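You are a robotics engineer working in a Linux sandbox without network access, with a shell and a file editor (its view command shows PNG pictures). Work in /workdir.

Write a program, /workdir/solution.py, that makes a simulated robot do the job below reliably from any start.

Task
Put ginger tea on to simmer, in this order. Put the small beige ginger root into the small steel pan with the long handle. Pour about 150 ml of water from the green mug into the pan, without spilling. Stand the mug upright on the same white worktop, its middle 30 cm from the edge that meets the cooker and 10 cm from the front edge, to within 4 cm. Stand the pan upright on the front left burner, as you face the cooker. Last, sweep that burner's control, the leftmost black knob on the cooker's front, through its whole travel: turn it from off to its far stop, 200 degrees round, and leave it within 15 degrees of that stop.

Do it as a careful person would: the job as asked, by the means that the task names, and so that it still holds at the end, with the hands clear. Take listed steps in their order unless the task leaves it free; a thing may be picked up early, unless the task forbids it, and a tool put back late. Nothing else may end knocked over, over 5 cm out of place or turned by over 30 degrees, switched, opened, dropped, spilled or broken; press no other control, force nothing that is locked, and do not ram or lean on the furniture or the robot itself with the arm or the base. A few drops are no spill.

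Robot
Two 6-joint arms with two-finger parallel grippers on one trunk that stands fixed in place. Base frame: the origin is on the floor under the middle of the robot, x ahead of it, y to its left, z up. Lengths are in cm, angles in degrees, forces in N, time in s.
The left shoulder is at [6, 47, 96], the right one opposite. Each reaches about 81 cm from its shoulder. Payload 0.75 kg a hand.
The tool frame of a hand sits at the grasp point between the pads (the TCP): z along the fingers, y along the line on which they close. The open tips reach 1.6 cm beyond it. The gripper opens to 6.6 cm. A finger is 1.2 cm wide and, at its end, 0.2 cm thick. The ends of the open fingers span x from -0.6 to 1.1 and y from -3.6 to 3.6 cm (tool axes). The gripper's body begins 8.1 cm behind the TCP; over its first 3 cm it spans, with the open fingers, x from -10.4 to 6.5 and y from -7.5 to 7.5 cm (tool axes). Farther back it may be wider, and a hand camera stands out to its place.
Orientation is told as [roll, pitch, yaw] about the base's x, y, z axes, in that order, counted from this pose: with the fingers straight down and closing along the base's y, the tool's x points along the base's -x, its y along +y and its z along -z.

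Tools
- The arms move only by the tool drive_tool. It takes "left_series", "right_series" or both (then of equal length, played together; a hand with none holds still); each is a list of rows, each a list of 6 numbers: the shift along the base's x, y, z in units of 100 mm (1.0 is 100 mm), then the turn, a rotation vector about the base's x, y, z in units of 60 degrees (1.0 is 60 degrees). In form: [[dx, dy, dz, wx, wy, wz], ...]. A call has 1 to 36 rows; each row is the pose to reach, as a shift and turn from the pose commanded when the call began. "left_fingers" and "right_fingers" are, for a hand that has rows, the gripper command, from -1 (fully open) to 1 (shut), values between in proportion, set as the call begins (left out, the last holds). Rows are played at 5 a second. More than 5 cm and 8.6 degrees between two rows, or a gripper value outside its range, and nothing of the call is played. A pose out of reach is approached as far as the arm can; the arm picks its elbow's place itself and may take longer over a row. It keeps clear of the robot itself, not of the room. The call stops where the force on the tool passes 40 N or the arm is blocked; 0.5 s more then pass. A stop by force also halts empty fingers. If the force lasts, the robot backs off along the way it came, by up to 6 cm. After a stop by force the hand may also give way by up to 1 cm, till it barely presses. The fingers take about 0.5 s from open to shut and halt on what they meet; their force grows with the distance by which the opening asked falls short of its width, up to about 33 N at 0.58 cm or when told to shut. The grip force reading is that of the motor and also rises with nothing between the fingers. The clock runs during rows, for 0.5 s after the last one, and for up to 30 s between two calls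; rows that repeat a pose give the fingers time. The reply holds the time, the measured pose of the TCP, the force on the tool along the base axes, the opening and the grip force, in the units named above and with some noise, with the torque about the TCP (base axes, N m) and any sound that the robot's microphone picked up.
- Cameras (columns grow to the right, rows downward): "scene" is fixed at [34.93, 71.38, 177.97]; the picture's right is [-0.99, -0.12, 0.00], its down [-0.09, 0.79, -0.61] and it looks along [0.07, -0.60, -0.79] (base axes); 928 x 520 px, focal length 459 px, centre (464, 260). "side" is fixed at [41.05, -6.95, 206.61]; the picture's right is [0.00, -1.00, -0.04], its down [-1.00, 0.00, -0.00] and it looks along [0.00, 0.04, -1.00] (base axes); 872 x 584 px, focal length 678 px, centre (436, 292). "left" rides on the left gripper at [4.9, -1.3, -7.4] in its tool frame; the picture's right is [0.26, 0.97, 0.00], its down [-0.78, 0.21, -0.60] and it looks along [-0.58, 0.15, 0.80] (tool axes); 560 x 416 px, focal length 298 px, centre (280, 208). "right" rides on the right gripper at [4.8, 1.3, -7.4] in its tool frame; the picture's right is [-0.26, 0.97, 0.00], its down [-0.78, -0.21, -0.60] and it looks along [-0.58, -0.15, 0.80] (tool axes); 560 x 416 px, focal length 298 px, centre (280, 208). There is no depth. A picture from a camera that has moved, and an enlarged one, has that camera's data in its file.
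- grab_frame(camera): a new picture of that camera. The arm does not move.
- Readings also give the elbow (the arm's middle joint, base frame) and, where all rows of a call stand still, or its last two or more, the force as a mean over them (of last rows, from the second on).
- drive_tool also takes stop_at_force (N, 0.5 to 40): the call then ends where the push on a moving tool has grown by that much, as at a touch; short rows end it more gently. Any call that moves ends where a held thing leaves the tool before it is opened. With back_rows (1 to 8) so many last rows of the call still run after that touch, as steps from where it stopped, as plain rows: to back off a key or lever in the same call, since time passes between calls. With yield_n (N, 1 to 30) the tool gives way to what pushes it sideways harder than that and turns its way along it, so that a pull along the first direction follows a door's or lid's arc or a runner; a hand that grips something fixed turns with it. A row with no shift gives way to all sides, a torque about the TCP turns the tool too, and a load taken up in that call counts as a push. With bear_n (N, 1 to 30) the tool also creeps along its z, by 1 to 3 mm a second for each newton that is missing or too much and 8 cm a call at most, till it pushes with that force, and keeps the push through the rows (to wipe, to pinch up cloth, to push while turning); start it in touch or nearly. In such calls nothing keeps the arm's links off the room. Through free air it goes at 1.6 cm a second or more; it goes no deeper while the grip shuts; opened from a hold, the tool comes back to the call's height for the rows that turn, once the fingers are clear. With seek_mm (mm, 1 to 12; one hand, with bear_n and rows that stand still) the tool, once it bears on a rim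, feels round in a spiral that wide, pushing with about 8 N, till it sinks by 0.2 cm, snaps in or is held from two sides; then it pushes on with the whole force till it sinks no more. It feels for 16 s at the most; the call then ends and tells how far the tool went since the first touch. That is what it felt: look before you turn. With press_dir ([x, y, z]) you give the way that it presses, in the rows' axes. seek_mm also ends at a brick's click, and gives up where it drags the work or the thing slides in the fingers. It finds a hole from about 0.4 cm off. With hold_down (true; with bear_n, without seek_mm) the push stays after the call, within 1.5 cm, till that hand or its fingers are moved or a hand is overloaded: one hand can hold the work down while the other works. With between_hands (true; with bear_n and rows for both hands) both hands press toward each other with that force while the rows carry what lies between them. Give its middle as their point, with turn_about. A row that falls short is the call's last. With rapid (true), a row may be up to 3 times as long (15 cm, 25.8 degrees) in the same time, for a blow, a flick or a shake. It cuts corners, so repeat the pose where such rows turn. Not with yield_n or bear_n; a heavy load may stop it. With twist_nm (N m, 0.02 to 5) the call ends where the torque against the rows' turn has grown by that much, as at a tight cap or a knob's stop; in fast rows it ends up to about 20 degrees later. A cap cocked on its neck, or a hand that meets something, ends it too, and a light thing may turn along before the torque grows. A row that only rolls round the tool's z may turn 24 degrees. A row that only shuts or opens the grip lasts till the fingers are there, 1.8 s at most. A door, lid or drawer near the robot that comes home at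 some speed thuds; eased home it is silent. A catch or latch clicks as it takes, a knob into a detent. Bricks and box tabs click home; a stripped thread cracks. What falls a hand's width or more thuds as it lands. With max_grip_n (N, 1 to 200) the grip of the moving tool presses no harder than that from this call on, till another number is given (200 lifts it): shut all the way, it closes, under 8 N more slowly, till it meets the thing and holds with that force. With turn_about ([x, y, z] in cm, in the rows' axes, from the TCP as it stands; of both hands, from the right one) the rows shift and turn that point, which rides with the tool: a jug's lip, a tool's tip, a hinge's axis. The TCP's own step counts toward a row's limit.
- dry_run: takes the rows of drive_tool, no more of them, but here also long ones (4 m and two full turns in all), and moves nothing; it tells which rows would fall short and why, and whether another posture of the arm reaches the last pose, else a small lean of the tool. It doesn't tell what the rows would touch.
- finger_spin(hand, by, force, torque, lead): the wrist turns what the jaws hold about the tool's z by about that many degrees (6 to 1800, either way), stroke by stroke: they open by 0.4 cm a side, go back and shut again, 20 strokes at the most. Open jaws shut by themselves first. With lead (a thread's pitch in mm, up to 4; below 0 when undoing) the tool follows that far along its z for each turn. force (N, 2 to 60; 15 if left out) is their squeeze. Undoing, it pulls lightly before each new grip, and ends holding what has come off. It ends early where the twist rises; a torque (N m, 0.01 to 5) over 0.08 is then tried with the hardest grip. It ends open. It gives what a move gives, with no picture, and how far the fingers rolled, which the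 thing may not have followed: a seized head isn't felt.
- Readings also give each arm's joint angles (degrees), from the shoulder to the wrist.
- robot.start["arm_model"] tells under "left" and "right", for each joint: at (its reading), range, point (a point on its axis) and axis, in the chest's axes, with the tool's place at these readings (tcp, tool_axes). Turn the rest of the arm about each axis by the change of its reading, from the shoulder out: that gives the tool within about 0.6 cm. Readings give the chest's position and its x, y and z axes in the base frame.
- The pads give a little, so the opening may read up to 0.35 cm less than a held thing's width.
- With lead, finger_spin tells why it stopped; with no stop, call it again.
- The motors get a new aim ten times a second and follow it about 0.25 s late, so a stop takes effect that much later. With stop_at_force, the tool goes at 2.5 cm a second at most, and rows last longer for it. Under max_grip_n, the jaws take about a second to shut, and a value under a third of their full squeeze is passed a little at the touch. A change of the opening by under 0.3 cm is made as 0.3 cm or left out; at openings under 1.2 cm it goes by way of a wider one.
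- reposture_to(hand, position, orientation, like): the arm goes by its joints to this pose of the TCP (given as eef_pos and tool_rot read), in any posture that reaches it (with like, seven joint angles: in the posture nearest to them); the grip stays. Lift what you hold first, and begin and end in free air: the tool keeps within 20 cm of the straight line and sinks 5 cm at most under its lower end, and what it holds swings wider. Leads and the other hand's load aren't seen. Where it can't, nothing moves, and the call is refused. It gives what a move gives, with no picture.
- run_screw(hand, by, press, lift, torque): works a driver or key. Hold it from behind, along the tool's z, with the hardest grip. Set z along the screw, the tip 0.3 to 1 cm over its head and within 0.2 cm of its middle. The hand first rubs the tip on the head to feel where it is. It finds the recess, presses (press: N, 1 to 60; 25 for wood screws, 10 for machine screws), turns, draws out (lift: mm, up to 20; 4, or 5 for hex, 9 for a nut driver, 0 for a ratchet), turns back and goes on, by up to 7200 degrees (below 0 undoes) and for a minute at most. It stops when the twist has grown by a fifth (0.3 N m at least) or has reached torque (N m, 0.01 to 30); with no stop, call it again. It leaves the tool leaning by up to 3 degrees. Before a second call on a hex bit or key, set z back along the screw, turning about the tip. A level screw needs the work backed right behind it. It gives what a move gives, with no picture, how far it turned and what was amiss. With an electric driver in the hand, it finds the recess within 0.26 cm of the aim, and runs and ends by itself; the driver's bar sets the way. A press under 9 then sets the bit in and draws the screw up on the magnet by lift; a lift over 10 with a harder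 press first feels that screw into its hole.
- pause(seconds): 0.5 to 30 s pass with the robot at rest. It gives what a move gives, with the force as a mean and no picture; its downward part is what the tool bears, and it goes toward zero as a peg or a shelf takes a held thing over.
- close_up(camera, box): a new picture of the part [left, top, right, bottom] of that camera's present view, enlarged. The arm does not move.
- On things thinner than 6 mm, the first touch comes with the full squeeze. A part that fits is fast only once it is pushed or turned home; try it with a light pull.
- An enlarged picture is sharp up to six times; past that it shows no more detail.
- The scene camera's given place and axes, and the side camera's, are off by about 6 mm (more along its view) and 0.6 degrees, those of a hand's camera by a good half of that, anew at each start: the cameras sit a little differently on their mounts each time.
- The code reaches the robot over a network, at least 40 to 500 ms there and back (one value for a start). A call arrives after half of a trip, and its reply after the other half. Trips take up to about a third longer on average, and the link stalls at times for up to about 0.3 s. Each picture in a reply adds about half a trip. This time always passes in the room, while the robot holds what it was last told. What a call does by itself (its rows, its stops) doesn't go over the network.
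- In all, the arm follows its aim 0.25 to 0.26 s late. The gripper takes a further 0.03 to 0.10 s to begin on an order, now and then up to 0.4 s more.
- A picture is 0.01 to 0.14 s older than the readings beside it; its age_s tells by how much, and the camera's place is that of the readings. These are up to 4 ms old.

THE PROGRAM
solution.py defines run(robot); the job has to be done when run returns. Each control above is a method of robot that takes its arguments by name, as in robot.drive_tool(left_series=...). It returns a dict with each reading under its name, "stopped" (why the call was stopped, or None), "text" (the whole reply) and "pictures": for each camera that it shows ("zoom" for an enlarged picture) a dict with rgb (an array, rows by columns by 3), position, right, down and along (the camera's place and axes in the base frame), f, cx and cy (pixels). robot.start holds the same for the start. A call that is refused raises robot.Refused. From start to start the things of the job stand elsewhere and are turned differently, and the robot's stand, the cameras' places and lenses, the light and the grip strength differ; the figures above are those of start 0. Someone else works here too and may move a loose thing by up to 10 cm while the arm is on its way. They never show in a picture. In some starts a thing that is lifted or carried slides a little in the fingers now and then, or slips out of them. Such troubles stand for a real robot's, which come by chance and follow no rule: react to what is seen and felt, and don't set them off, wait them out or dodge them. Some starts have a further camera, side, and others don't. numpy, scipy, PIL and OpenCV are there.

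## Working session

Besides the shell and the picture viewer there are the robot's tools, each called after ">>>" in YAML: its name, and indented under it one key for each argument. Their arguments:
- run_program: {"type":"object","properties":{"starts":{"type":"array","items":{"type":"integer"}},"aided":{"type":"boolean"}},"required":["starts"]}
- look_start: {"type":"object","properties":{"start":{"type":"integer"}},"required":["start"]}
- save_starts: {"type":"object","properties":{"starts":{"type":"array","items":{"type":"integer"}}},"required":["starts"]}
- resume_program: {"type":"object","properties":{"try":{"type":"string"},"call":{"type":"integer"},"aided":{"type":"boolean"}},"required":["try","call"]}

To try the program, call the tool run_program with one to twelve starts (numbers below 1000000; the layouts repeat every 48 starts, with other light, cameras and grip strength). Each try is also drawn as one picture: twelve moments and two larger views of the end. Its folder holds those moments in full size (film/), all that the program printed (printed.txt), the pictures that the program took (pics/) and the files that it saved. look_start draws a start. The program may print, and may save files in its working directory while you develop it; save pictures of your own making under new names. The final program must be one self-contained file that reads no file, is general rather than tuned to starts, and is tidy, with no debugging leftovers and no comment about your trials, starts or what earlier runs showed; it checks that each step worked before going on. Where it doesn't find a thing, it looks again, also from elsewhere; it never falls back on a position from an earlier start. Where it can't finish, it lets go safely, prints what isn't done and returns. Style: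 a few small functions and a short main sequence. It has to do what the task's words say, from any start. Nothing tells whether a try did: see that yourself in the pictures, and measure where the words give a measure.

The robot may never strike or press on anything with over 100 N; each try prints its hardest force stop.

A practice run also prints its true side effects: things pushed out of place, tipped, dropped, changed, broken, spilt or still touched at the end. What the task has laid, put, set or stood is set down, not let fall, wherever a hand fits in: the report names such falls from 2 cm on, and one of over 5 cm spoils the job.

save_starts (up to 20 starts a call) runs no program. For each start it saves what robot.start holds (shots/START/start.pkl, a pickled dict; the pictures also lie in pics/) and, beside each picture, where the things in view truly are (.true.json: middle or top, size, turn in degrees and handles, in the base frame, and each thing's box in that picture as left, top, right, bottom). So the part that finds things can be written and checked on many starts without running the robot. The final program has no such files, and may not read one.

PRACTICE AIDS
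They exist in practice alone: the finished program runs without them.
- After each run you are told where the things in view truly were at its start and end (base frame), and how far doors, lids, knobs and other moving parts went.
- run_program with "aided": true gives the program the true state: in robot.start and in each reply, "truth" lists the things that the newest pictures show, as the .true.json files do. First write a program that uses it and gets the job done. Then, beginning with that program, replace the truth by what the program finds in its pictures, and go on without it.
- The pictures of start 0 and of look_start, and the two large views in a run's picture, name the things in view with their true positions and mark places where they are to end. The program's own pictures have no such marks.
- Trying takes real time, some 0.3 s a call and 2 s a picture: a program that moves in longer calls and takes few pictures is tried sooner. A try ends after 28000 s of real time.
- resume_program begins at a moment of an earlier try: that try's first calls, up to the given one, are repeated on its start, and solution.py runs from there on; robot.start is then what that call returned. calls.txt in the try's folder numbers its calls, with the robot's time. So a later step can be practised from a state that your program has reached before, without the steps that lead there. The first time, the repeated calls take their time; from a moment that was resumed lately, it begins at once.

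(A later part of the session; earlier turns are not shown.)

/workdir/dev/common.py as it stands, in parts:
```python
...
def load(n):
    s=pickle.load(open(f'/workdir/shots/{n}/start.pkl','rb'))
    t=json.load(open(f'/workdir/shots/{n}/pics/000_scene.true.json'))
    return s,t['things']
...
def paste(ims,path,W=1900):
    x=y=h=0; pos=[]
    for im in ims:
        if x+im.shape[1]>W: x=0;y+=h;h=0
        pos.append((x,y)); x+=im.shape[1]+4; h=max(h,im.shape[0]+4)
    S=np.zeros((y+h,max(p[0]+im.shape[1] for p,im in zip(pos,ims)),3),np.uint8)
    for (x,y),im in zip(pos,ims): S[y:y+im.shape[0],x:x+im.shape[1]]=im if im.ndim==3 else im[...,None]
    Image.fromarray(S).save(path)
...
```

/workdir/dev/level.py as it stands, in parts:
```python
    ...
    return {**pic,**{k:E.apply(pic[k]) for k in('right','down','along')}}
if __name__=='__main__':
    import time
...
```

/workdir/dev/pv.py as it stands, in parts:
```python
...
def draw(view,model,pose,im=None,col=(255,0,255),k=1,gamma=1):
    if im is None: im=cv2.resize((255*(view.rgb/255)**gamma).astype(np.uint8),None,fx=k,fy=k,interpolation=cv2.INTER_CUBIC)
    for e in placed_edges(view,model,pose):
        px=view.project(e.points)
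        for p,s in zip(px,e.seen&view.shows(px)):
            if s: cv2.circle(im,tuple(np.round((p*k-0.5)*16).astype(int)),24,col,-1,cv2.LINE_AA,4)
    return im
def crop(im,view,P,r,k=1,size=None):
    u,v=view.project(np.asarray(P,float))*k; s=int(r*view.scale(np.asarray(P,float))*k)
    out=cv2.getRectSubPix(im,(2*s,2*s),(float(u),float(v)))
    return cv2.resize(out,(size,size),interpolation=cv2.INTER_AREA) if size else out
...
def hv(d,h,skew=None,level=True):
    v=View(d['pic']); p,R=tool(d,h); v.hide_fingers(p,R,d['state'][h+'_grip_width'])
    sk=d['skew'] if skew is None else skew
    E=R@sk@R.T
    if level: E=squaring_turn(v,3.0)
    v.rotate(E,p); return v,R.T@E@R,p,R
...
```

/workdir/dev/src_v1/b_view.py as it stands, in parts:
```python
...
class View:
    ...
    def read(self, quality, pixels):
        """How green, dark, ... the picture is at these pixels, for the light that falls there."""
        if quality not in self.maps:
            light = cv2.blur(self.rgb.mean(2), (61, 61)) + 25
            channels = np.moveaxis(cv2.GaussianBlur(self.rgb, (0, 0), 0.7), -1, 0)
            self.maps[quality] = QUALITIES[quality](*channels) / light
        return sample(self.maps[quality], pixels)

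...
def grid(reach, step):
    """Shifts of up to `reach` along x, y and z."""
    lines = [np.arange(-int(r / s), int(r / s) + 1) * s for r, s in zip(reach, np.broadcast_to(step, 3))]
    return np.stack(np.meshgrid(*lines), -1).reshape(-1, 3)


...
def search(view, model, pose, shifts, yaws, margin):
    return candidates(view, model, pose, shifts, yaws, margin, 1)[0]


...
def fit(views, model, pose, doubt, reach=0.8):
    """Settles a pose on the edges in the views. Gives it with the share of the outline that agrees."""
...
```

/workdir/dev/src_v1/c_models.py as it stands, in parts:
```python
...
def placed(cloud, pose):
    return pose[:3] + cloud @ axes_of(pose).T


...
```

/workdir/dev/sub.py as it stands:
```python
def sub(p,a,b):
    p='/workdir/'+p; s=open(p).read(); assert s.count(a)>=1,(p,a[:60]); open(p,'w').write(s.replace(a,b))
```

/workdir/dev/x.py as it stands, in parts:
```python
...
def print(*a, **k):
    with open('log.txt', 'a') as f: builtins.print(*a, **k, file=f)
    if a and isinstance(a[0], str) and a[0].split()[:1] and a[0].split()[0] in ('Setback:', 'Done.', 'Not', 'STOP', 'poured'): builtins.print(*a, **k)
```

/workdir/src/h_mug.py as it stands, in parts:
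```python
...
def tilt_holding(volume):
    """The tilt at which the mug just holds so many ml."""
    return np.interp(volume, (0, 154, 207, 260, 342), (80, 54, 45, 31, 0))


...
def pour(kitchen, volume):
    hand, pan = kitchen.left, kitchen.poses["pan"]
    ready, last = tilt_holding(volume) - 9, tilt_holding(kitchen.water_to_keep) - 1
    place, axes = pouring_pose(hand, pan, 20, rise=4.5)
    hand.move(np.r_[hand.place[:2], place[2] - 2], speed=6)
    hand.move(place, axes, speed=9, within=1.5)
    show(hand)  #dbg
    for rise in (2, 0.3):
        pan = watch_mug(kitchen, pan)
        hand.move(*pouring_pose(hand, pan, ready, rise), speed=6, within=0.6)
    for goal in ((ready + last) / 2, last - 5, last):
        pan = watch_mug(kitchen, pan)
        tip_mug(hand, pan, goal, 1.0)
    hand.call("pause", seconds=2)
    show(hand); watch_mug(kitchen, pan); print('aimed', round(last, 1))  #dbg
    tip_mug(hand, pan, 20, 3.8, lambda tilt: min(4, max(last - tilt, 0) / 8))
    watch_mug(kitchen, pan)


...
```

>>> run_program:
  starts: [0,6,23,2,3,1,27,17]
  aided: true

```text
start 0: the program ran to its end; ended at 162 s after 94 calls; force stops 0; side effects: none; picture: runs/074_start0/film.png
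truly, at the start (base frame, cm): ginger root middle [43.6, 0.8, 92.4], turned -80.0 degrees; milk pan middle [61.9, 1.9, 96.3], turned -125.0 degrees; mug middle [48.4, 12.9, 96.1], turned 150.0 degrees; left worktop top [54.0, 23.0, 91.4], turned -90.0 degrees; front left ring top [56.5, -26.5, 94.6], turned -90.0 degrees; front left knob middle [36.8, -22.9, 85.3], turned to 0.0 degrees (shut 0.0, open 200.0); back right knob middle [36.8, -60.0, 85.3], turned to 0.0 degrees (shut 0.0, open 200.0); back left knob middle [36.8, -34.0, 85.3], turned to 0.0 degrees (shut 0.0, open 200.0); front right knob middle [36.8, -71.1, 85.3], turned to 0.0 degrees (shut 0.0, open 200.0); burner cap middle [56.5, -67.5, 92.7], turned -90.0 degrees; burner cap middle [56.5, -26.5, 92.7], turned -90.0 degrees
truly, at the end (base frame, cm): ginger root middle [43.6, 0.8, 92.4], turned -80.0 degrees; milk pan middle [61.9, 1.9, 96.3], turned -125.0 degrees; mug middle [50.6, 21.7, 96.1], turned 151.0 degrees; left worktop top [54.0, 23.0, 91.4], turned -90.0 degrees; front left ring top [56.5, -26.5, 94.6], turned -90.0 degrees; front left knob middle [36.8, -22.9, 85.3], turned to 0.0 degrees (shut 0.0, open 200.0); back right knob middle [36.8, -60.0, 85.3], turned to 0.0 degrees (shut 0.0, open 200.0); back left knob middle [36.8, -34.0, 85.3], turned to 0.0 degrees (shut 0.0, open 200.0); front right knob middle [36.8, -71.1, 85.3], turned to 0.0 degrees (shut 0.0, open 200.0); burner cap middle [56.5, -67.5, 92.7], turned -90.0 degrees; burner cap middle [56.5, -26.5, 92.7], turned -90.0 degrees
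truly, parts that move: front left knob turns from 0 (shut) to 200 (open) degrees: 0 at the start, 0 to 0 on the way, 0 at the end; back right knob turns from 0 (shut) to 200 (open) degrees: 0 at the start, 0 to 0 on the way, 0 at the end; back left knob turns from 0 (shut) to 200 (open) degrees: 0 at the start, 0 to 0 on the way, 0 at the end; front right knob turns from 0 (shut) to 200 (open) degrees: 0 at the start, 0 to 0 on the way, 0 at the end; utensil drawer slides from 0 (shut) to 400 (open) mm: 0 at the start, 0 to 0 on the way, 0 at the end
slack mid dip 4 ('true', 8, 94.3) ('true', 2, 94.7) 0.51
scooped [ 1.9  3.4 -1.6] expected [ 2.4  4.5 -1.3] tilt 15 24 w 0.51
poured 166.44550577800436
mug off [-0.4  0.7] 151.0 0

start 6: the program ran to its end; ended at 209 s after 138 calls; force stops 0; side effects: none; picture: runs/074_start6/film.png
truly, at the start (base frame, cm): ginger root middle [34.6, -10.2, 92.4], turned 92.0 degrees; milk pan middle [51.9, -8.2, 96.3], turned -125.0 degrees; mug middle [38.4, 2.9, 96.1], turned 150.0 degrees; left worktop top [44.0, 13.0, 91.4], turned -90.0 degrees; front left ring top [46.5, -36.5, 94.6], turned -90.0 degrees; front left knob middle [26.8, -32.9, 85.3], turned to 0.0 degrees (shut 0.0, open 200.0); burner cap middle [46.5, -36.5, 92.7], turned -90.0 degrees; pink gerbera middle [71.2, -11.4, 115.6], turned -90.0 degrees; back left knob middle [26.8, -44.0, 85.3], turned to 0.0 degrees (shut 0.0, open 200.0)
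truly, at the end (base frame, cm): ginger root middle [34.6, -10.2, 92.4], turned 92.0 degrees; milk pan middle [51.9, -8.2, 96.3], turned -125.0 degrees; mug middle [40.0, 11.0, 96.1], turned 131.0 degrees; left worktop top [44.0, 13.0, 91.4], turned -90.0 degrees; front left ring top [46.5, -36.5, 94.6], turned -90.0 degrees; front left knob middle [26.8, -32.9, 85.3], turned to 0.0 degrees (shut 0.0, open 200.0); back left knob middle [26.8, -44.0, 85.3], turned to 0.0 degrees (shut 0.0, open 200.0); burner cap middle [46.5, -36.5, 92.7], turned -90.0 degrees; left hob grate middle [58.1, -39.4, 92.7], turned -90.0 degrees; back right knob middle [26.8, -70.0, 85.3], turned to 0.0 degrees (shut 0.0, open 200.0); burner cap middle [46.5, -77.5, 92.7], turned -90.0 degrees
truly, parts that move: front left knob turns from 0 (shut) to 200 (open) degrees: 0 at the start, 0 to 0 on the way, 0 at the end; back left knob turns from 0 (shut) to 200 (open) degrees: 0 at the start, 0 to 0 on the way, 0 at the end; utensil drawer slides from 0 (shut) to 400 (open) mm: 0 at the start, 0 to 0 on the way, 0 at the end; back right knob turns from 0 (shut) to 200 (open) degrees: 0 at the start, 0 to 0 on the way, 0 at the end
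slack mid dip 4 ('true', 8, 94.3) ('true', 15, 93.6) 0.47
scooped [ 2.7  1.6 -0.6] expected [ 2.4  4.5 -1.3] tilt 5 24 w 0.47
scooped [ 3.4  1.8 -0.1] expected [ 2.4  4.5 -1.3] tilt 25 24 w 0.74
poured 149.1274762750906
mug off [-1.  0.] 131.0 0

start 23: the program ran to its end; ended at 163 s after 97 calls; force stops 0; side effects: none; picture: runs/074_start23/film.png
truly, at the start (base frame, cm): ginger root middle [33.2, 16.6, 92.4], turned -69.0 degrees; milk pan middle [51.9, 16.9, 96.3], turned -125.0 degrees; mug middle [38.4, 27.9, 96.1], turned 150.0 degrees; left worktop top [44.0, 38.0, 91.4], turned -90.0 degrees; front left ring top [46.5, -11.5, 94.6], turned -90.0 degrees; front left knob middle [26.8, -7.9, 85.3], turned to 0.0 degrees (shut 0.0, open 200.0); burner cap middle [46.5, -52.5, 92.7], turned -90.0 degrees; back right knob middle [26.8, -45.0, 85.3], turned to 0.0 degrees (shut 0.0, open 200.0); front right knob middle [26.8, -56.1, 85.3], turned to 0.0 degrees (shut 0.0, open 200.0); right hob grate middle [58.2, -49.6, 92.7], turned -90.0 degrees; back left knob middle [26.8, -19.0, 85.3], turned to 0.0 degrees (shut 0.0, open 200.0); pink gerbera middle [71.2, 13.6, 115.6], turned -90.0 degrees; apple middle [65.5, 30.2, 97.5], turned -104.0 degrees; pink gerbera middle [71.4, 18.8, 115.3], turned -90.0 degrees; orange middle [64.9, 44.8, 98.0], turned -54.0 degrees
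truly, at the end (base frame, cm): ginger root middle [33.2, 16.6, 92.4], turned -69.0 degrees; milk pan middle [51.9, 16.9, 96.3], turned -125.0 degrees; mug middle [39.4, 35.0, 96.1], turned 155.0 degrees; left worktop top [44.0, 38.0, 91.4], turned -90.0 degrees; front left ring top [46.5, -11.5, 94.6], turned -90.0 degrees; front left knob middle [26.8, -7.9, 85.3], turned to 0.0 degrees (shut 0.0, open 200.0); burner cap middle [46.5, -52.5, 92.7], turned -90.0 degrees; back right knob middle [26.8, -45.0, 85.3], turned to 0.0 degrees (shut 0.0, open 200.0); front right knob middle [26.8, -56.1, 85.3], turned to 0.0 degrees (shut 0.0, open 200.0); right hob grate middle [58.2, -49.6, 92.7], turned -90.0 degrees; orange middle [64.9, 44.8, 98.0], turned -54.0 degrees; back left knob middle [26.8, -19.0, 85.3], turned to 0.0 degrees (shut 0.0, open 200.0)
truly, parts that move: front left knob turns from 0 (shut) to 200 (open) degrees: 0 at the start, 0 to 0 on the way, 0 at the end; back right knob turns from 0 (shut) to 200 (open) degrees: 0 at the start, 0 to 0 on the way, 0 at the end; front right knob turns from 0 (shut) to 200 (open) degrees: 0 at the start, 0 to 0 on the way, 0 at the end; back left knob turns from 0 (shut) to 200 (open) degrees: 0 at the start, 0 to 0 on the way, 0 at the end; utensil drawer slides from 0 (shut) to 400 (open) mm: 0 at the start, 0 to 0 on the way, 0 at the end
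slack top dip -12 ('true', 22, 98.6) ('true', 11, 98.9) 0.51
scooped [ 0.9  6.3 -2.6] expected [ 2.4  4.5 -1.3] tilt 11 24 w 0.51
poured 157.78649102654748
mug off [-1.6 -1. ] 155.0 0

start 2: the program ran to its end; ended at 127 s after 97 calls; force stops 0; side effects: none; picture: runs/074_start2/film.png
truly, at the start (base frame, cm): ginger root middle [38.5, -6.6, 92.4], turned 97.0 degrees; milk pan middle [56.9, -3.2, 96.3], turned -125.0 degrees; mug middle [43.5, 7.9, 96.1], turned 150.0 degrees; left worktop top [49.0, 18.0, 91.4], turned -90.0 degrees; front left ring top [51.5, -31.5, 94.6], turned -90.0 degrees; front left knob middle [31.8, -27.9, 85.3], turned to 0.0 degrees (shut 0.0, open 200.0); burner cap middle [51.5, -31.5, 92.7], turned -90.0 degrees; back left knob middle [31.8, -39.0, 85.3], turned to 0.0 degrees (shut 0.0, open 200.0)
truly, at the end (base frame, cm): ginger root middle [38.5, -6.6, 92.4], turned 97.0 degrees; milk pan middle [56.9, -3.2, 96.3], turned -125.0 degrees; mug middle [44.9, 14.8, 96.1], turned 155.0 degrees; left worktop top [49.0, 18.0, 91.4], turned -90.0 degrees; front left ring top [51.5, -31.5, 94.6], turned -90.0 degrees; front left knob middle [31.8, -27.9, 85.3], turned to 0.0 degrees (shut 0.0, open 200.0); back left knob middle [31.8, -39.0, 85.3], turned to 0.0 degrees (shut 0.0, open 200.0); back right knob middle [31.8, -65.0, 85.3], turned to 0.0 degrees (shut 0.0, open 200.0); burner cap middle [51.5, -31.5, 92.7], turned -90.0 degrees; burner cap middle [51.5, -72.5, 92.7], turned -90.0 degrees; front right knob middle [31.8, -76.1, 85.3], turned to 0.0 degrees (shut 0.0, open 200.0); left hob grate middle [63.1, -34.4, 92.7], turned -90.0 degrees
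truly, parts that move: front left knob turns from 0 (shut) to 200 (open) degrees: 0 at the start, 0 to 0 on the way, 0 at the end; back left knob turns from 0 (shut) to 200 (open) degrees: 0 at the start, 0 to 0 on the way, 0 at the end; utensil drawer slides from 0 (shut) to 400 (open) mm: 0 at the start, 0 to 0 on the way, 0 at the end; back right knob turns from 0 (shut) to 200 (open) degrees: 0 at the start, 0 to 0 on the way, 0 at the end; front right knob turns from 0 (shut) to 200 (open) degrees: 0 at the start, 0 to 0 on the way, 0 at the end
scooped [ 3.1  2.6 -0.7] expected [ 2.4  4.5 -1.3] tilt 23 23 w 0.49
slack w1 dip 2 ('true', 20, 104.6) ('true', 27, 103.6) 0.78
poured 135.65789777282436
mug off [-1.1 -1.2] 155.0 0

start 3: the program ran to its end; ended at 126 s after 96 calls; force stops 0; side effects: none; picture: runs/074_start3/film.png
truly, at the start (base frame, cm): ginger root middle [39.0, 11.7, 92.4], turned -78.0 degrees; milk pan middle [56.9, 16.9, 96.3], turned -125.0 degrees; mug middle [43.4, 27.9, 96.1], turned 150.0 degrees; left worktop top [49.0, 38.0, 91.4], turned -90.0 degrees; front left ring top [51.5, -11.5, 94.6], turned -90.0 degrees; front left knob middle [31.8, -7.9, 85.3], turned to 0.0 degrees (shut 0.0, open 200.0); back right knob middle [31.8, -45.0, 85.3], turned to 0.0 degrees (shut 0.0, open 200.0); front right knob middle [31.8, -56.1, 85.3], turned to 0.0 degrees (shut 0.0, open 200.0); burner cap middle [51.5, -52.5, 92.7], turned -90.0 degrees; right hob grate middle [63.2, -49.6, 92.7], turned -90.0 degrees; back left knob middle [31.8, -19.0, 85.3], turned to 0.0 degrees (shut 0.0, open 200.0); pink gerbera middle [76.2, 13.6, 115.6], turned -90.0 degrees
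truly, at the end (base frame, cm): ginger root middle [39.0, 11.7, 92.4], turned -78.0 degrees; milk pan middle [56.9, 16.9, 96.3], turned -125.0 degrees; mug middle [44.3, 34.8, 96.1], turned 165.0 degrees; left worktop top [49.0, 38.0, 91.4], turned -90.0 degrees; front left ring top [51.5, -11.5, 94.6], turned -90.0 degrees; front left knob middle [31.8, -7.9, 85.3], turned to 0.0 degrees (shut 0.0, open 200.0); back right knob middle [31.8, -45.0, 85.3], turned to 0.0 degrees (shut 0.0, open 200.0); front right knob middle [31.8, -56.1, 85.3], turned to 0.0 degrees (shut 0.0, open 200.0); burner cap middle [51.5, -52.5, 92.7], turned -90.0 degrees; right hob grate middle [63.2, -49.6, 92.7], turned -90.0 degrees; back left knob middle [31.8, -19.0, 85.3], turned to 0.0 degrees (shut 0.0, open 200.0)
truly, parts that move: front left knob turns from 0 (shut) to 200 (open) degrees: 0 at the start, 0 to 0 on the way, 0 at the end; back right knob turns from 0 (shut) to 200 (open) degrees: 0 at the start, 0 to 0 on the way, 0 at the end; front right knob turns from 0 (shut) to 200 (open) degrees: 0 at the start, 0 to 0 on the way, 0 at the end; back left knob turns from 0 (shut) to 200 (open) degrees: 0 at the start, 0 to 0 on the way, 0 at the end; utensil drawer slides from 0 (shut) to 400 (open) mm: 0 at the start, 0 to 0 on the way, 0 at the end
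scooped [ 2.4  4.2 -0.7] expected [ 2.4  4.5 -1.3] tilt 23 23 w 0.75
slack w2 dip -4 ('true', 38, 100.2) ('true', 31, 100.6) 0.66
poured 168.85078765340907
mug off [-1.7 -1.2] 165.0 0

start 1: the program ran to its end; ended at 148 s after 94 calls; force stops 0; side effects: none; picture: runs/074_start1/film.png
truly, at the start (base frame, cm): ginger root middle [33.5, -2.9, 92.4], turned 70.0 degrees; milk pan middle [51.9, 1.9, 96.3], turned -125.0 degrees; mug middle [38.4, 12.9, 96.1], turned 150.0 degrees; left worktop top [44.0, 23.0, 91.4], turned -90.0 degrees; front left ring top [46.5, -26.5, 94.6], turned -90.0 degrees; front left knob middle [26.8, -22.9, 85.3], turned to 0.0 degrees (shut 0.0, open 200.0); back right knob middle [26.8, -60.0, 85.3], turned to 0.0 degrees (shut 0.0, open 200.0); back left knob middle [26.8, -34.0, 85.3], turned to 0.0 degrees (shut 0.0, open 200.0); burner cap middle [46.5, -67.5, 92.7], turned -90.0 degrees; burner cap middle [46.5, -26.5, 92.7], turned -90.0 degrees; right hob grate middle [58.2, -64.6, 92.7], turned -90.0 degrees; front right knob middle [26.8, -71.1, 85.3], turned to 0.0 degrees (shut 0.0, open 200.0); left hob grate middle [58.2, -29.4, 92.7], turned -90.0 degrees; orange middle [64.9, 29.8, 98.0], turned -54.0 degrees; orange middle [70.2, 35.9, 99.2], turned -110.0 degrees
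truly, at the end (base frame, cm): ginger root middle [33.5, -2.9, 92.4], turned 70.0 degrees; milk pan middle [51.9, 1.9, 96.3], turned -125.0 degrees; mug middle [40.2, 20.9, 96.1], turned 149.0 degrees; left worktop top [44.0, 23.0, 91.4], turned -90.0 degrees; front left ring top [46.5, -26.5, 94.6], turned -90.0 degrees; front left knob middle [26.8, -22.9, 85.3], turned to 0.0 degrees (shut 0.0, open 200.0); back right knob middle [26.8, -60.0, 85.3], turned to 0.0 degrees (shut 0.0, open 200.0); back left knob middle [26.8, -34.0, 85.3], turned to 0.0 degrees (shut 0.0, open 200.0); burner cap middle [46.5, -67.5, 92.7], turned -90.0 degrees; burner cap middle [46.5, -26.5, 92.7], turned -90.0 degrees; front right knob middle [26.8, -71.1, 85.3], turned to 0.0 degrees (shut 0.0, open 200.0); right hob grate middle [58.2, -64.6, 92.7], turned -90.0 degrees; left hob grate middle [58.2, -29.4, 92.7], turned -90.0 degrees; orange middle [64.9, 29.8, 98.0], turned -54.0 degrees
truly, parts that move: front left knob turns from 0 (shut) to 200 (open) degrees: 0 at the start, 0 to 0 on the way, 0 at the end; back right knob turns from 0 (shut) to 200 (open) degrees: 0 at the start, 0 to 0 on the way, 0 at the end; back left knob turns from 0 (shut) to 200 (open) degrees: 0 at the start, 0 to 0 on the way, 0 at the end; front right knob turns from 0 (shut) to 200 (open) degrees: 0 at the start, 0 to 0 on the way, 0 at the end; utensil drawer slides from 0 (shut) to 400 (open) mm: 0 at the start, 0 to 0 on the way, 0 at the end
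scooped [ 0.6  6.  -3.1] expected [ 2.4  4.5 -1.3] tilt 21 24 w 0.55
slack w4 dip -15 ('true', 53, 98.0) ('true', 54, 97.8) 0.55
poured 163.55916752751875
mug off [-0.8 -0.1] 149.0 0

start 27: the program ran to its end; ended at 195 s after 137 calls; force stops 0; side effects: none; picture: runs/074_start27/film.png
truly, at the start (base frame, cm): ginger root middle [38.2, 4.4, 92.4], turned -72.0 degrees; milk pan middle [56.9, 6.9, 96.3], turned -125.0 degrees; mug middle [43.4, 17.9, 96.1], turned 150.0 degrees; left worktop top [49.0, 28.0, 91.4], turned -90.0 degrees; front left ring top [51.5, -21.5, 94.6], turned -90.0 degrees; front left knob middle [31.8, -17.9, 85.3], turned to 0.0 degrees (shut 0.0, open 200.0); back right knob middle [31.8, -55.0, 85.3], turned to 0.0 degrees (shut 0.0, open 200.0); burner cap middle [51.5, -62.5, 92.7], turned -90.0 degrees; back left knob middle [31.8, -29.0, 85.3], turned to 0.0 degrees (shut 0.0, open 200.0); front right knob middle [31.8, -66.1, 85.3], turned to 0.0 degrees (shut 0.0, open 200.0); burner cap middle [51.5, -21.5, 92.7], turned -90.0 degrees; right hob grate middle [63.2, -59.6, 92.7], turned -90.0 degrees; left hob grate middle [63.2, -24.4, 92.7], turned -90.0 degrees
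truly, at the end (base frame, cm): ginger root middle [38.2, 4.4, 92.4], turned -72.0 degrees; milk pan middle [56.9, 6.9, 96.3], turned -125.0 degrees; mug middle [44.9, 24.5, 96.1], turned 163.0 degrees; left worktop top [49.0, 28.0, 91.4], turned -90.0 degrees; front left ring top [51.5, -21.5, 94.6], turned -90.0 degrees; front left knob middle [31.8, -17.9, 85.3], turned to 0.0 degrees (shut 0.0, open 200.0); back right knob middle [31.8, -55.0, 85.3], turned to 0.0 degrees (shut 0.0, open 200.0); back left knob middle [31.8, -29.0, 85.3], turned to 0.0 degrees (shut 0.0, open 200.0); front right knob middle [31.8, -66.1, 85.3], turned to 0.0 degrees (shut 0.0, open 200.0); burner cap middle [51.5, -62.5, 92.7], turned -90.0 degrees; burner cap middle [51.5, -21.5, 92.7], turned -90.0 degrees; right hob grate middle [63.2, -59.6, 92.7], turned -90.0 degrees
truly, parts that move: front left knob turns from 0 (shut) to 200 (open) degrees: 0 at the start, 0 to 0 on the way, 0 at the end; back right knob turns from 0 (shut) to 200 (open) degrees: 0 at the start, 0 to 0 on the way, 0 at the end; back left knob turns from 0 (shut) to 200 (open) degrees: 0 at the start, 0 to 0 on the way, 0 at the end; front right knob turns from 0 (shut) to 200 (open) degrees: 0 at the start, 0 to 0 on the way, 0 at the end; utensil drawer slides from 0 (shut) to 400 (open) mm: 0 at the start, 0 to 0 on the way, 0 at the end
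scooped [ 2.   3.6 -1.6] expected [ 2.4  4.5 -1.3] tilt 21 24 w 0.5
slack stand dip 1 ('true', 26, 100.4) ('true', 27, 100.5) 0.48
scooped [ 2.5  3.6 -0.7] expected [ 2.4  4.5 -1.3] tilt 25 24 w 0.59
poured 169.33184402849
mug off [-1.1 -1.5] 163.0 0

start 17: the program ran to its end; ended at 120 s after 90 calls; force stops 0; side effects: none; picture: runs/074_start17/film.png
truly, at the start (base frame, cm): ginger root middle [39.3, 8.2, 92.4], turned 78.0 degrees; milk pan middle [56.9, 11.9, 96.3], turned -125.0 degrees; mug middle [43.4, 22.9, 96.1], turned 150.0 degrees; left worktop top [49.0, 33.0, 91.4], turned -90.0 degrees; front left ring top [51.5, -16.5, 94.6], turned -90.0 degrees; front left knob middle [31.8, -12.9, 85.3], turned to 0.0 degrees (shut 0.0, open 200.0); back right knob middle [31.8, -50.0, 85.3], turned to 0.0 degrees (shut 0.0, open 200.0); burner cap middle [51.5, -57.5, 92.7], turned -90.0 degrees; front right knob middle [31.8, -61.1, 85.3], turned to 0.0 degrees (shut 0.0, open 200.0); back left knob middle [31.8, -24.0, 85.3], turned to 0.0 degrees (shut 0.0, open 200.0); right hob grate middle [63.2, -54.6, 92.7], turned -90.0 degrees; burner cap middle [51.5, -16.5, 92.7], turned -90.0 degrees
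truly, at the end (base frame, cm): ginger root middle [39.3, 8.2, 92.4], turned 78.0 degrees; milk pan middle [56.9, 11.9, 96.3], turned -125.0 degrees; mug middle [45.4, 30.2, 96.1], turned 158.0 degrees; left worktop top [49.0, 33.0, 91.4], turned -90.0 degrees; front left ring top [51.5, -16.5, 94.6], turned -90.0 degrees; front left knob middle [31.8, -12.9, 85.3], turned to 0.0 degrees (shut 0.0, open 200.0); back right knob middle [31.8, -50.0, 85.3], turned to 0.0 degrees (shut 0.0, open 200.0); front right knob middle [31.8, -61.1, 85.3], turned to 0.0 degrees (shut 0.0, open 200.0); burner cap middle [51.5, -57.5, 92.7], turned -90.0 degrees; back left knob middle [31.8, -24.0, 85.3], turned to 0.0 degrees (shut 0.0, open 200.0); right hob grate middle [63.2, -54.6, 92.7], turned -90.0 degrees
truly, parts that move: front left knob turns from 0 (shut) to 200 (open) degrees: 0 at the start, 0 to 0 on the way, 0 at the end; back right knob turns from 0 (shut) to 200 (open) degrees: 0 at the start, 0 to 0 on the way, 0 at the end; front right knob turns from 0 (shut) to 200 (open) degrees: 0 at the start, 0 to 0 on the way, 0 at the end; back left knob turns from 0 (shut) to 200 (open) degrees: 0 at the start, 0 to 0 on the way, 0 at the end; utensil drawer slides from 0 (shut) to 400 (open) mm: 0 at the start, 0 to 0 on the way, 0 at the end
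scooped [ 0.9  5.4 -2.5] expected [ 2.4  4.5 -1.3] tilt 24 24 w 0.52
poured 163.55916752751878
mug off [-0.6 -0.8] 158.0 0
```

```bash
cd /workdir/runs; for s in 0 6 23 2 3 1 27 17; do echo "== $s"; grep -B4 "^aimed" 074_start$s/log.txt | grep -v "^ t" | sed 's/handle [0-9.]* [0-9.]* //; s/pan \[[^]]*\]//' | cut -c1-130; grep "^water" 074_start$s/log.txt | awk '{printf "%s ", $NF}'; echo;  grep -B1 "^rolled" 074_start$s/log.txt | tr '\n' ' '; echo; done
```

```text
== 0
watch 0.79 tilt 52.9 slid [ 3. 10.  4.]  ('true', 53, 97.4) err [ 0.1 -0.1 -0.1] edge [ 0.2 -3.9  6.9]
watch 0.45 tilt 62.5 slid [ 2. 11.  6.]  ('true', 66, 98.2) err [ 0.1  0.4 -0.3] edge [ 0.5 -4.2  7.6]
watch 0.53 tilt 72.1 slid [ 3. 10.  4.]  ('true', 73, 98.2) err [ 0.1  0.2 -0.2] edge [ 0.4 -5.4  7.9]
aimed 70.2
204 202 202 30 38 36 
[-0.81 -1.24  1.17] ('true', 16, 91.1) rolled [-0.25 -0.14  0.17] ('true', 2, 91.3) 
== 6
watch 0.69 tilt 51.9 slid [ 7. 21. -2.]  ('true', 52, 97.5) err [ 0.1 -0.1 -0.1] edge [-1.2 -4.4  6.6]
watch 0.65 tilt 62.9 slid [ 7. 21. -1.]  ('true', 64, 98.1) err [ 0.1  0.1 -0.1] edge [-0.8 -4.6  7.5]
watch 0.57 tilt 70.2 slid [ 7. 20. -3.]  ('true', 69, 98.1) err [0.1 0.  0. ] edge [-0.8 -5.3  7.8]
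aimed 68.4
214 213 206 67 60 65 63 61 72 
[-0.7  -1.92  1.76] ('true', 22, 90.8) rolled [ 0.06 -0.3  -0.02] ('true', 2, 91.3) -- [-0.22 -0.64  0.31] ('true', 7, 91.2) rolled [ 0.11 -0.25 -0.07] ('true', 0, 91.4) 
== 23
watch 0.7 tilt 51.4 slid [ 9. 24. -4.]  ('true', 53, 98.7) err [ 0.1 -0.  -0.4] edge [-1.7 -3.2  7.7]
watch 0.51 tilt 61.8 slid [ 8. 23. -1.]  ('true', 64, 98.1) err [-0.   0.3 -0.5] edge [-1.6 -3.5  7.2]
watch 0.55 tilt 70.9 slid [ 8. 22. -2.]  ('true', 72, 98.3) err [ 0.   0.2 -0.3] edge [-1.3 -4.8  7.6]
aimed 69.9
204 200 205 46 38 50 
[-0.49 -2.11  2.11] ('true', 22, 91.5) rolled [-0.33 -0.31 -0.3 ] ('true', 1, 91.3) 
== 2
watch 0.7 tilt 51.4 slid [  9.  19. -10.]  ('true', 53, 98.1) err [-0.  -0.2 -0.5] edge [-1.2 -4.   7. ]
watch 0.69 tilt 60.5 slid [ 8. 19. -8.]  ('true', 62, 98.4) err [-0.  -0.  -0.4] edge [-1.1 -4.   7.6]
watch 0.46 tilt 62.0 slid [ 6. 17. -0.]  ('true', 66, 98.3) err [-0.3  0.3 -0.6] edge [-1.2 -3.2  7.1]
aimed 67.8
220 216 212 81 77 89 
[-0.73 -1.93  1.68] ('true', 24, 90.8) rolled [ 0.1  -0.15  0.32] ('true', 3, 91.3) 
== 3
watch 0.66 tilt 51.7 slid [3. 9. 1.]  ('true', 54, 97.9) err [-0.2  0.2 -0.3] edge [ 0.1 -4.3  7. ]
watch 0.48 tilt 64.4 slid [2. 9. 2.]  ('true', 68, 98.4) err [-0.2  0.7 -0.6] edge [ 0.3 -4.   7.3]
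watch 0.41 tilt 71.7 slid [3. 8. 1.]  ('true', 74, 98.6) err [-0.2  0.6 -0.5] edge [ 0.3 -5.3  7.6]
aimed 70.7
199 199 200 40 20 46 
[-0.6  -1.43  0.67] ('true', 16, 91.2) rolled [-0.12 -0.06  0.  ] ('true', 0, 91.4) 
== 1
watch 0.69 tilt 53.0 slid [1. 2. 0.]  ('true', 54, 97.8) err [ 0.1  0.1 -0.1] edge [ 0.6 -3.9  7.4]
watch 0.61 tilt 63.3 slid [0. 2. 3.]  ('true', 66, 97.9) err [ 0.1  0.3 -0.2] edge [ 0.6 -4.   7.4]
watch 0.5 tilt 73.1 slid [0. 1. 0.]  ('true', 73, 97.6) err [0.2 0.1 0. ] edge [ 0.9 -5.5  7.5]
aimed 70.7
199 199 199 36 60 32 
[-0.24 -0.99  1.38] ('true', 10, 91.8) rolled [-0.01 -0.19  0.3 ] ('true', 3, 91.3) 
== 27
watch 0.7 tilt 50.8 slid [0. 4. 4.]  ('true', 54, 98.1) err [-0.4 -0.1 -0.2] edge [ 0.9 -4.   7.5]
watch 0.46 tilt 61.0 slid [0. 6. 8.]  ('true', 68, 98.1) err [-0.4  0.5 -0.6] edge [ 0.9 -3.6  7. ]
watch 0.46 tilt 72.3 slid [0. 5. 6.]  ('true', 77, 98.5) err [-0.4  0.5 -0.8] edge [ 0.9 -5.3  7.3]
aimed 70.2
207 201 202 17 35 29 33 36 25 
[-0.56 -0.68  1.06] ('true', 29, 90.9) rolled [-0.18 -0.14  0.11] ('true', 14, 91.1) -- [-0.2  -0.67  1.05] ('true', 9, 91.0) rolled [-0.   -0.18  0.11] ('true', 0, 91.4) 
== 17
watch 0.64 tilt 52.8 slid [ 1.  1. -2.]  ('true', 54, 97.5) err [ 0.   0.1 -0.2] edge [ 0.6 -4.   7. ]
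watch 0.5 tilt 63.5 slid [1. 2. 0.]  ('true', 68, 97.7) err [ 0.1  0.8 -0.6] edge [ 0.6 -3.6  6.9]
watch 0.46 tilt 72.4 slid [ 1.  1. -1.]  ('true', 75, 98.3) err [ 0.1  0.8 -0.6] edge [ 0.7 -5.2  7.6]
aimed 71.0
197 197 197 41 33 34 
[-0.01 -1.03  1.58] ('true', 9, 91.8) rolled [ 0.1  -0.07  0.36] ('true', 0, 91.4) 
```

```bash
cd /workdir/dev && cat > ed.py <<'EOF'
from sub import sub
sub('src/h_mug.py', "tilt_holding(kitchen.water_to_keep) - 1\n", "tilt_holding(kitchen.water_to_keep) - 0.5\n")
sub('src/h_mug.py', "for goal in ((ready + last) / 2, last - 5, last):", "for goal in ((ready + last) / 2, last):")
EOF
python3 ed.py; cat ../runs/061_start145/printed.txt; grep -n "grab_frame" ../runs/061_start145/calls.txt | tr '\n' ' '; ls ../runs/061_start145/pics | tr '\n' ' '; cat m.py
```

```text
Setback: the pan's handle isn't before the fingers
Setback: the pan's handle isn't before the fingers
Setback: the pan's handle isn't before the fingers
Setback: the pan's handle isn't before the fingers
Done.
1:1 0.2 s grab_frame 5:5 5.0 s grab_frame 8:8 8.9 s grab_frame 12:12 16.8 s grab_frame 15:15 21.8 s grab_frame 26:26 39.5 s grab_frame 36:36 57.0 s grab_frame 39:39 60.2 s grab_frame 43:43 66.4 s grab_frame 47:47 72.6 s grab_frame 51:51 80.4 s grab_frame 55:55 87.9 s grab_frame 58:58 92.0 s grab_frame 67:67 109.8 s grab_frame 71:71 114.7 s grab_frame 75:75 118.9 s grab_frame 78:78 125.2 s grab_frame 81:81 130.3 s grab_frame 86:86 140.4 s grab_frame 101:101 169.1 s grab_frame 105:105 173.9 s grab_frame 110:110 179.8 s grab_frame 118:118 191.2 s grab_frame 121:121 194.8 s grab_frame 125:125 202.2 s grab_frame 134:134 216.1 s grab_frame 137:137 219.8 s grab_frame 141:141 227.2 s grab_frame 150:150 241.0 s grab_frame 153:153 244.6 s grab_frame 157:157 252.0 s grab_frame 166:166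 266.1 s grab_frame 169:169 269.7 s grab_frame 173:173 277.1 s grab_frame 182:182 291.1 s grab_frame 185:185 294.7 s grab_frame 189:189 302.2 s grab_frame 209:209 343.7 s grab_frame 214:214 351.8 s grab_frame 216:216 354.0 s grab_frame 226:226 371.4 s grab_frame 236:236 389.7 s grab_frame 246:246 406.4 s grab_frame 255:255 422.5 s grab_frame 265:265 440.0 s grab_frame 275:275 458.1 s grab_frame 284:284 474.4 s grab_frame 000_left.json 000_left.png 000_right.json 000_right.png 000_scene.json 000_scene.png 000_side.json 000_side.png 001_scene.json 001_scene.png 002_zoom.json 002_zoom.png 005_left.json 005_left.png 009_scene.json 009_scene.png 010_zoom.json 010_zoom.png 014_left.json 014_left.png 018_left.json 018_left.png 032_left.json 032_left.png 045_left.json 045_left.png 048_left.json 048_left.png 049_zoom.json 049_zoom.png 053_left.json 053_left.png 054_zoom.json 054_zoom.png 058_left.json 058_left.png 059_zoom.json 059_zoom.png 063_right.json 063_right.png 068_left.json 068_left.png 072_left.json 072_left.png 084_right.json 084_right.png 085_zoom.json 085_zoom.png 088_right.json 088_right.png 089_zoom.json 089_zoom.png 093_right.json 093_right.png 094_zoom.json 094_zoom.png 097_right.json 097_right.png 098_zoom.json 098_zoom.png 100_right.json 100_right.png 101_zoom.json 101_zoom.png 106_right.json 106_right.png 107_zoom.json 107_zoom.png 125_left.json 125_left.png 126_zoom.json 126_zoom.png 129_left.json 129_left.png 130_zoom.json 130_zoom.png 135_left.json 135_left.png 136_zoom.json 136_zoom.png 144_right.json 144_right.png 147_right.json 147_right.png 152_right.json 152_right.png 162_right.json 162_right.png 165_right.json 165_right.png 170_right.json 170_right.png 180_right.json 180_right.png 183_right.json 183_right.png 188_right.json 188_right.png 198_right.json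 198_right.png 201_right.json 201_right.png 205_right.json 205_right.png 215_right.json 215_right.png 219_right.json 219_right.png 223_right.json 223_right.png 245_right.json 245_right.png 251_right.json 251_right.png 253_right.json 253_right.png 264_right.json 264_right.png 275_right.json 275_right.png 285_right.json 285_right.png 295_right.json 295_right.png 306_right.json 306_right.png 317_right.json 317_right.png 326_right.json 326_right.png import sys,cv2,numpy as np,glob
from PIL import Image
ims=[];run=None
for a in sys.argv[1:]:
    if 'start' in a: run=a; continue
    fs=sorted(glob.glob(f'/workdir/runs/{run}/pics/{int(a):03d}_*.png')) if a.isdigit() else [f'/workdir/runs/{run}/film/{a}']
    for f in fs:
        im=np.asarray(Image.open(f).convert('RGB')); im=(255*(im/255)**.75).astype(np.uint8)
        im=im[::-1,::-1].copy() if im.shape[:2]==(416,560) else cv2.resize(im,None,fx=416/im.shape[0],fy=416/im.shape[0],interpolation=cv2.INTER_AREA)
        if im.shape[1]>560: k=(im.shape[1]-560)//2; im=im[:,k:k+560].copy()
        im=np.pad(im,((0,0),(0,560-im.shape[1]),(0,0)))
        cv2.putText(im,run[4:]+' '+a,(4,16),0,.6,(255,255,0),2); ims.append(im)
while len(ims)%3: ims.append(np.zeros_like(ims[0]))
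Image.fromarray(np.vstack([np.hstack(ims[i:i+3]) for i in range(0,len(ims),3)])).save('/workdir/dev/a.png')
```

```bash
cd /workdir/dev && python3 m.py 061_start145 147 152 170 188 205 223; grep -h "^handle \[" ../runs/058_start*/log.txt ../runs/049_start*/log.txt ../runs/067*/log.txt
```

```text
handle [-0.05  0.86  0.67] 0.3 [-0.48 -2.66 -2.06]
handle [ 0.37 -0.39 -0.72] 0.25 [-0.24  1.26 -1.73]
handle [-0.9  -0.86 -0.33] 0.52 [-0.01  1.59  1.25]
handle [-0.42  1.12 -0.2 ] 0.34 [-0.96 -2.04 -0.81]
handle [-0.28  0.3  -0.21] 0.32 [-1.33 -1.07  2.21]
handle [ 0.06 -0.06 -0.17] 0.3 [-0.63  0.12 -0.58]
handle [ 0.4  -0.23 -0.2 ] 0.3 [-0.4  -0.59  1.82]
handle [ 0.26 -0.6  -0.4 ] 0.32 [0.36 1.6  1.39]
handle [ 0.33 -0.59  0.05] 0.32 [ 0.63  0.32 -1.39]
handle [ 0.78  0.02 -0.49] 0.26 [0.02 0.03 2.07]
handle [-1.45 -0.25 -0.17] 0.52 [-0.19  0.34  2.75]
handle [ 0.49  0.3  -0.49] 0.26 [-0.56 -0.49 -1.95]
handle [ 1.28 -0.37 -0.56] 0.3 [ 0.04 -0.02 -4.8 ]
handle [-1.17 -0.17  0.32] 0.51 [0.01 0.72 5.42]
handle [-1.14 -0.53 -0.39] 0.5 [-0.91 -0.2   2.35]
handle [ 0.15  0.7  -0.41] 0.3 [-1.08 -0.99  1.46]
handle [-1.   -0.66 -0.48] 0.51 [-0.25  1.83 -3.62]
handle [0.45 0.13 0.03] 0.26 [-1.22 -1.45 -1.51]
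handle [ 0.49  0.23 -0.53] 0.26 [-0.5  -0.67  0.26]
handle [ 0.   -0.32 -0.37] 0.25 [0.04 0.87 0.66]
handle [ 1.06 -0.06 -0.34] 0.27 [ 0.39  0.53 -1.2 ]
handle [ 0.76  0.03 -0.21] 0.29 [ 0.22 -0.28  2.44]
handle [ 0.83  0.88 -0.27] 0.28 [ 0.19 -0.97  1.41]
handle [ 0.48  0.63 -0.44] 0.3 [ 1.11 -0.16 -0.59]
handle [1.63 0.85 1.54] 0.37 [ 3.29 -1.15 -5.15]
handle [ 1.06  0.64 -0.32] 0.24 [-1.27 -1.37  3.73]
handle [-0.48 -1.61 -0.22] 0.52 [ 1.07  1.93 -0.53]
```

View /workdir/dev/a.png

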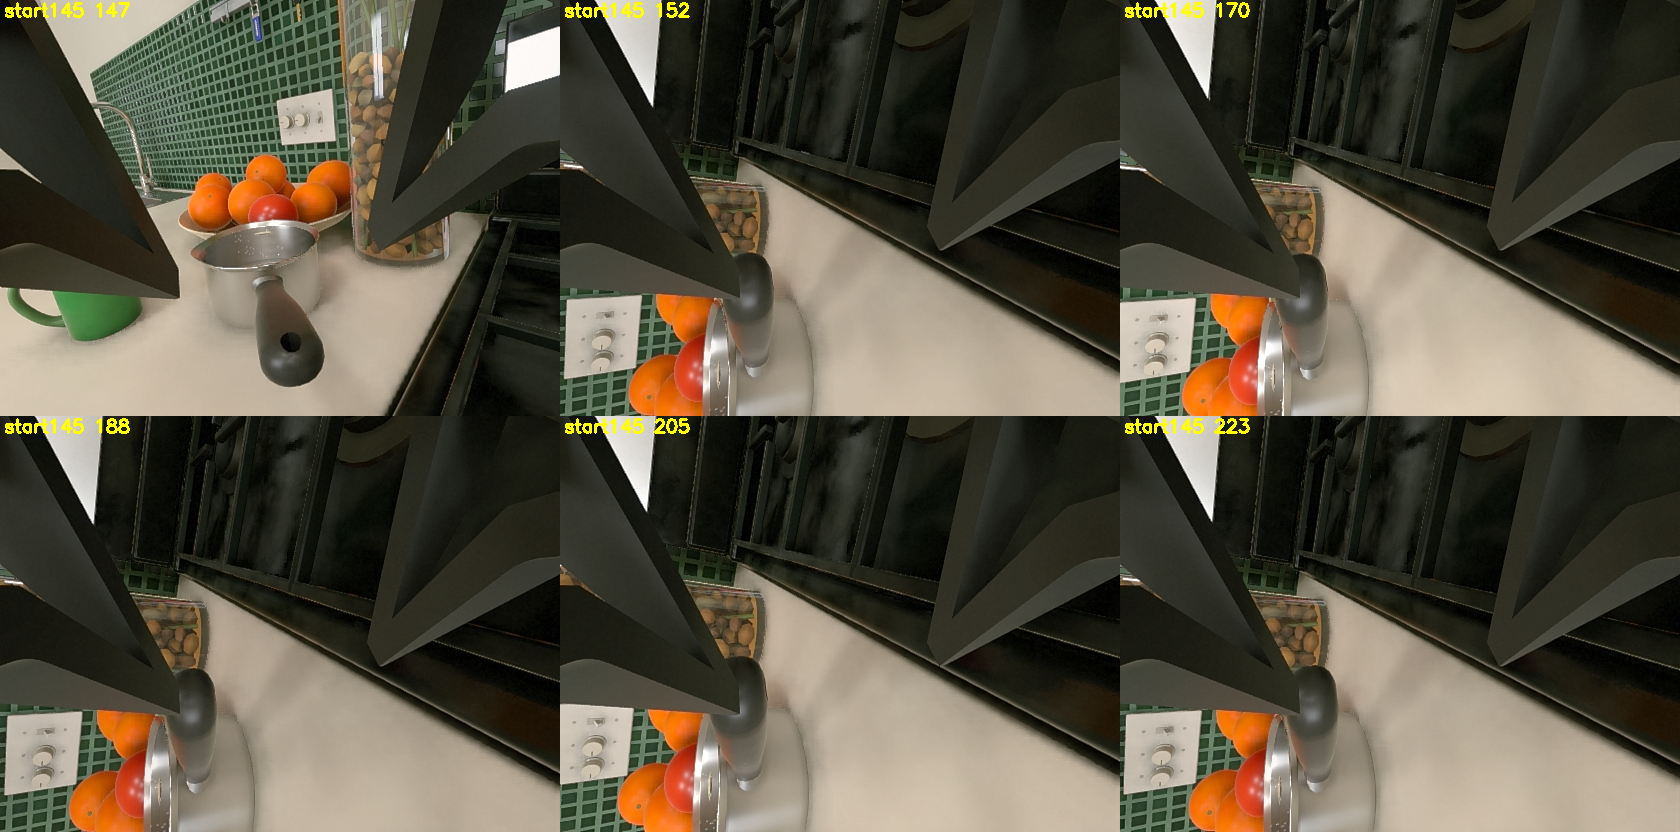

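```bash
cd /workdir/dev && cat > t38.py <<'EOF'
from pv import *
import re,sys
np.set_printoptions(precision=2, suppress=True, linewidth=200)
def cases():
    for d in sorted(glob.glob('/workdir/runs/058_start*')+glob.glob('/workdir/runs/049_start*')+glob.glob('/workdir/runs/067_start*')):
        log=open(d+'/log.txt').read()
        m=re.search(r'inspect pan \[([^\]]*)\][^\n]*\nnear t ([\d.]+)',log)
        if not m: continue
        pan=np.r_[[float(x) for x in m.group(1).split()],0,0]; t=float(m.group(2))
        for f in sorted(glob.glob(d+'/p*.pkl')):
            e=pickle.load(open(f,'rb'))
            if e['cam']=='right' and 0<=e['state']['t']-t<1.5: yield d.split('/')[-1],pan,e; break
if __name__=='__main__':
  C=list(cases()); pickle.dump(C,open('/tmp/hc.pkl','wb'))
  ims=[]
  for name,pan,e in C:
    v,sk,p,R=hv(e,'right')
    seen=search(v,pan_handle_end_on,pan,grid((1.8,1.8,1.5),0.3),[0],0.2)
    seen,score=fit([v],pan_handle_end_on,seen,[0.5,0.5,0.5,0,0,0],0.4)
    print(name,seen[:3]-pan[:3],round(score,2))
    im=draw(v,pan_handle_end_on,seen,gamma=.7); im[v.hidden>0]//=2
    im=crop(im,v,placed(np.array([16,0,7.3]),seen),6,size=240); cv2.putText(im,name[9:]+' %.2f'%score,(4,16),0,.6,(255,255,0),2); ims.append(im)
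  paste(ims,'/workdir/dev/a.png',1700)
EOF
python3 t38.py >/dev/null
```

```text
(no output)
```

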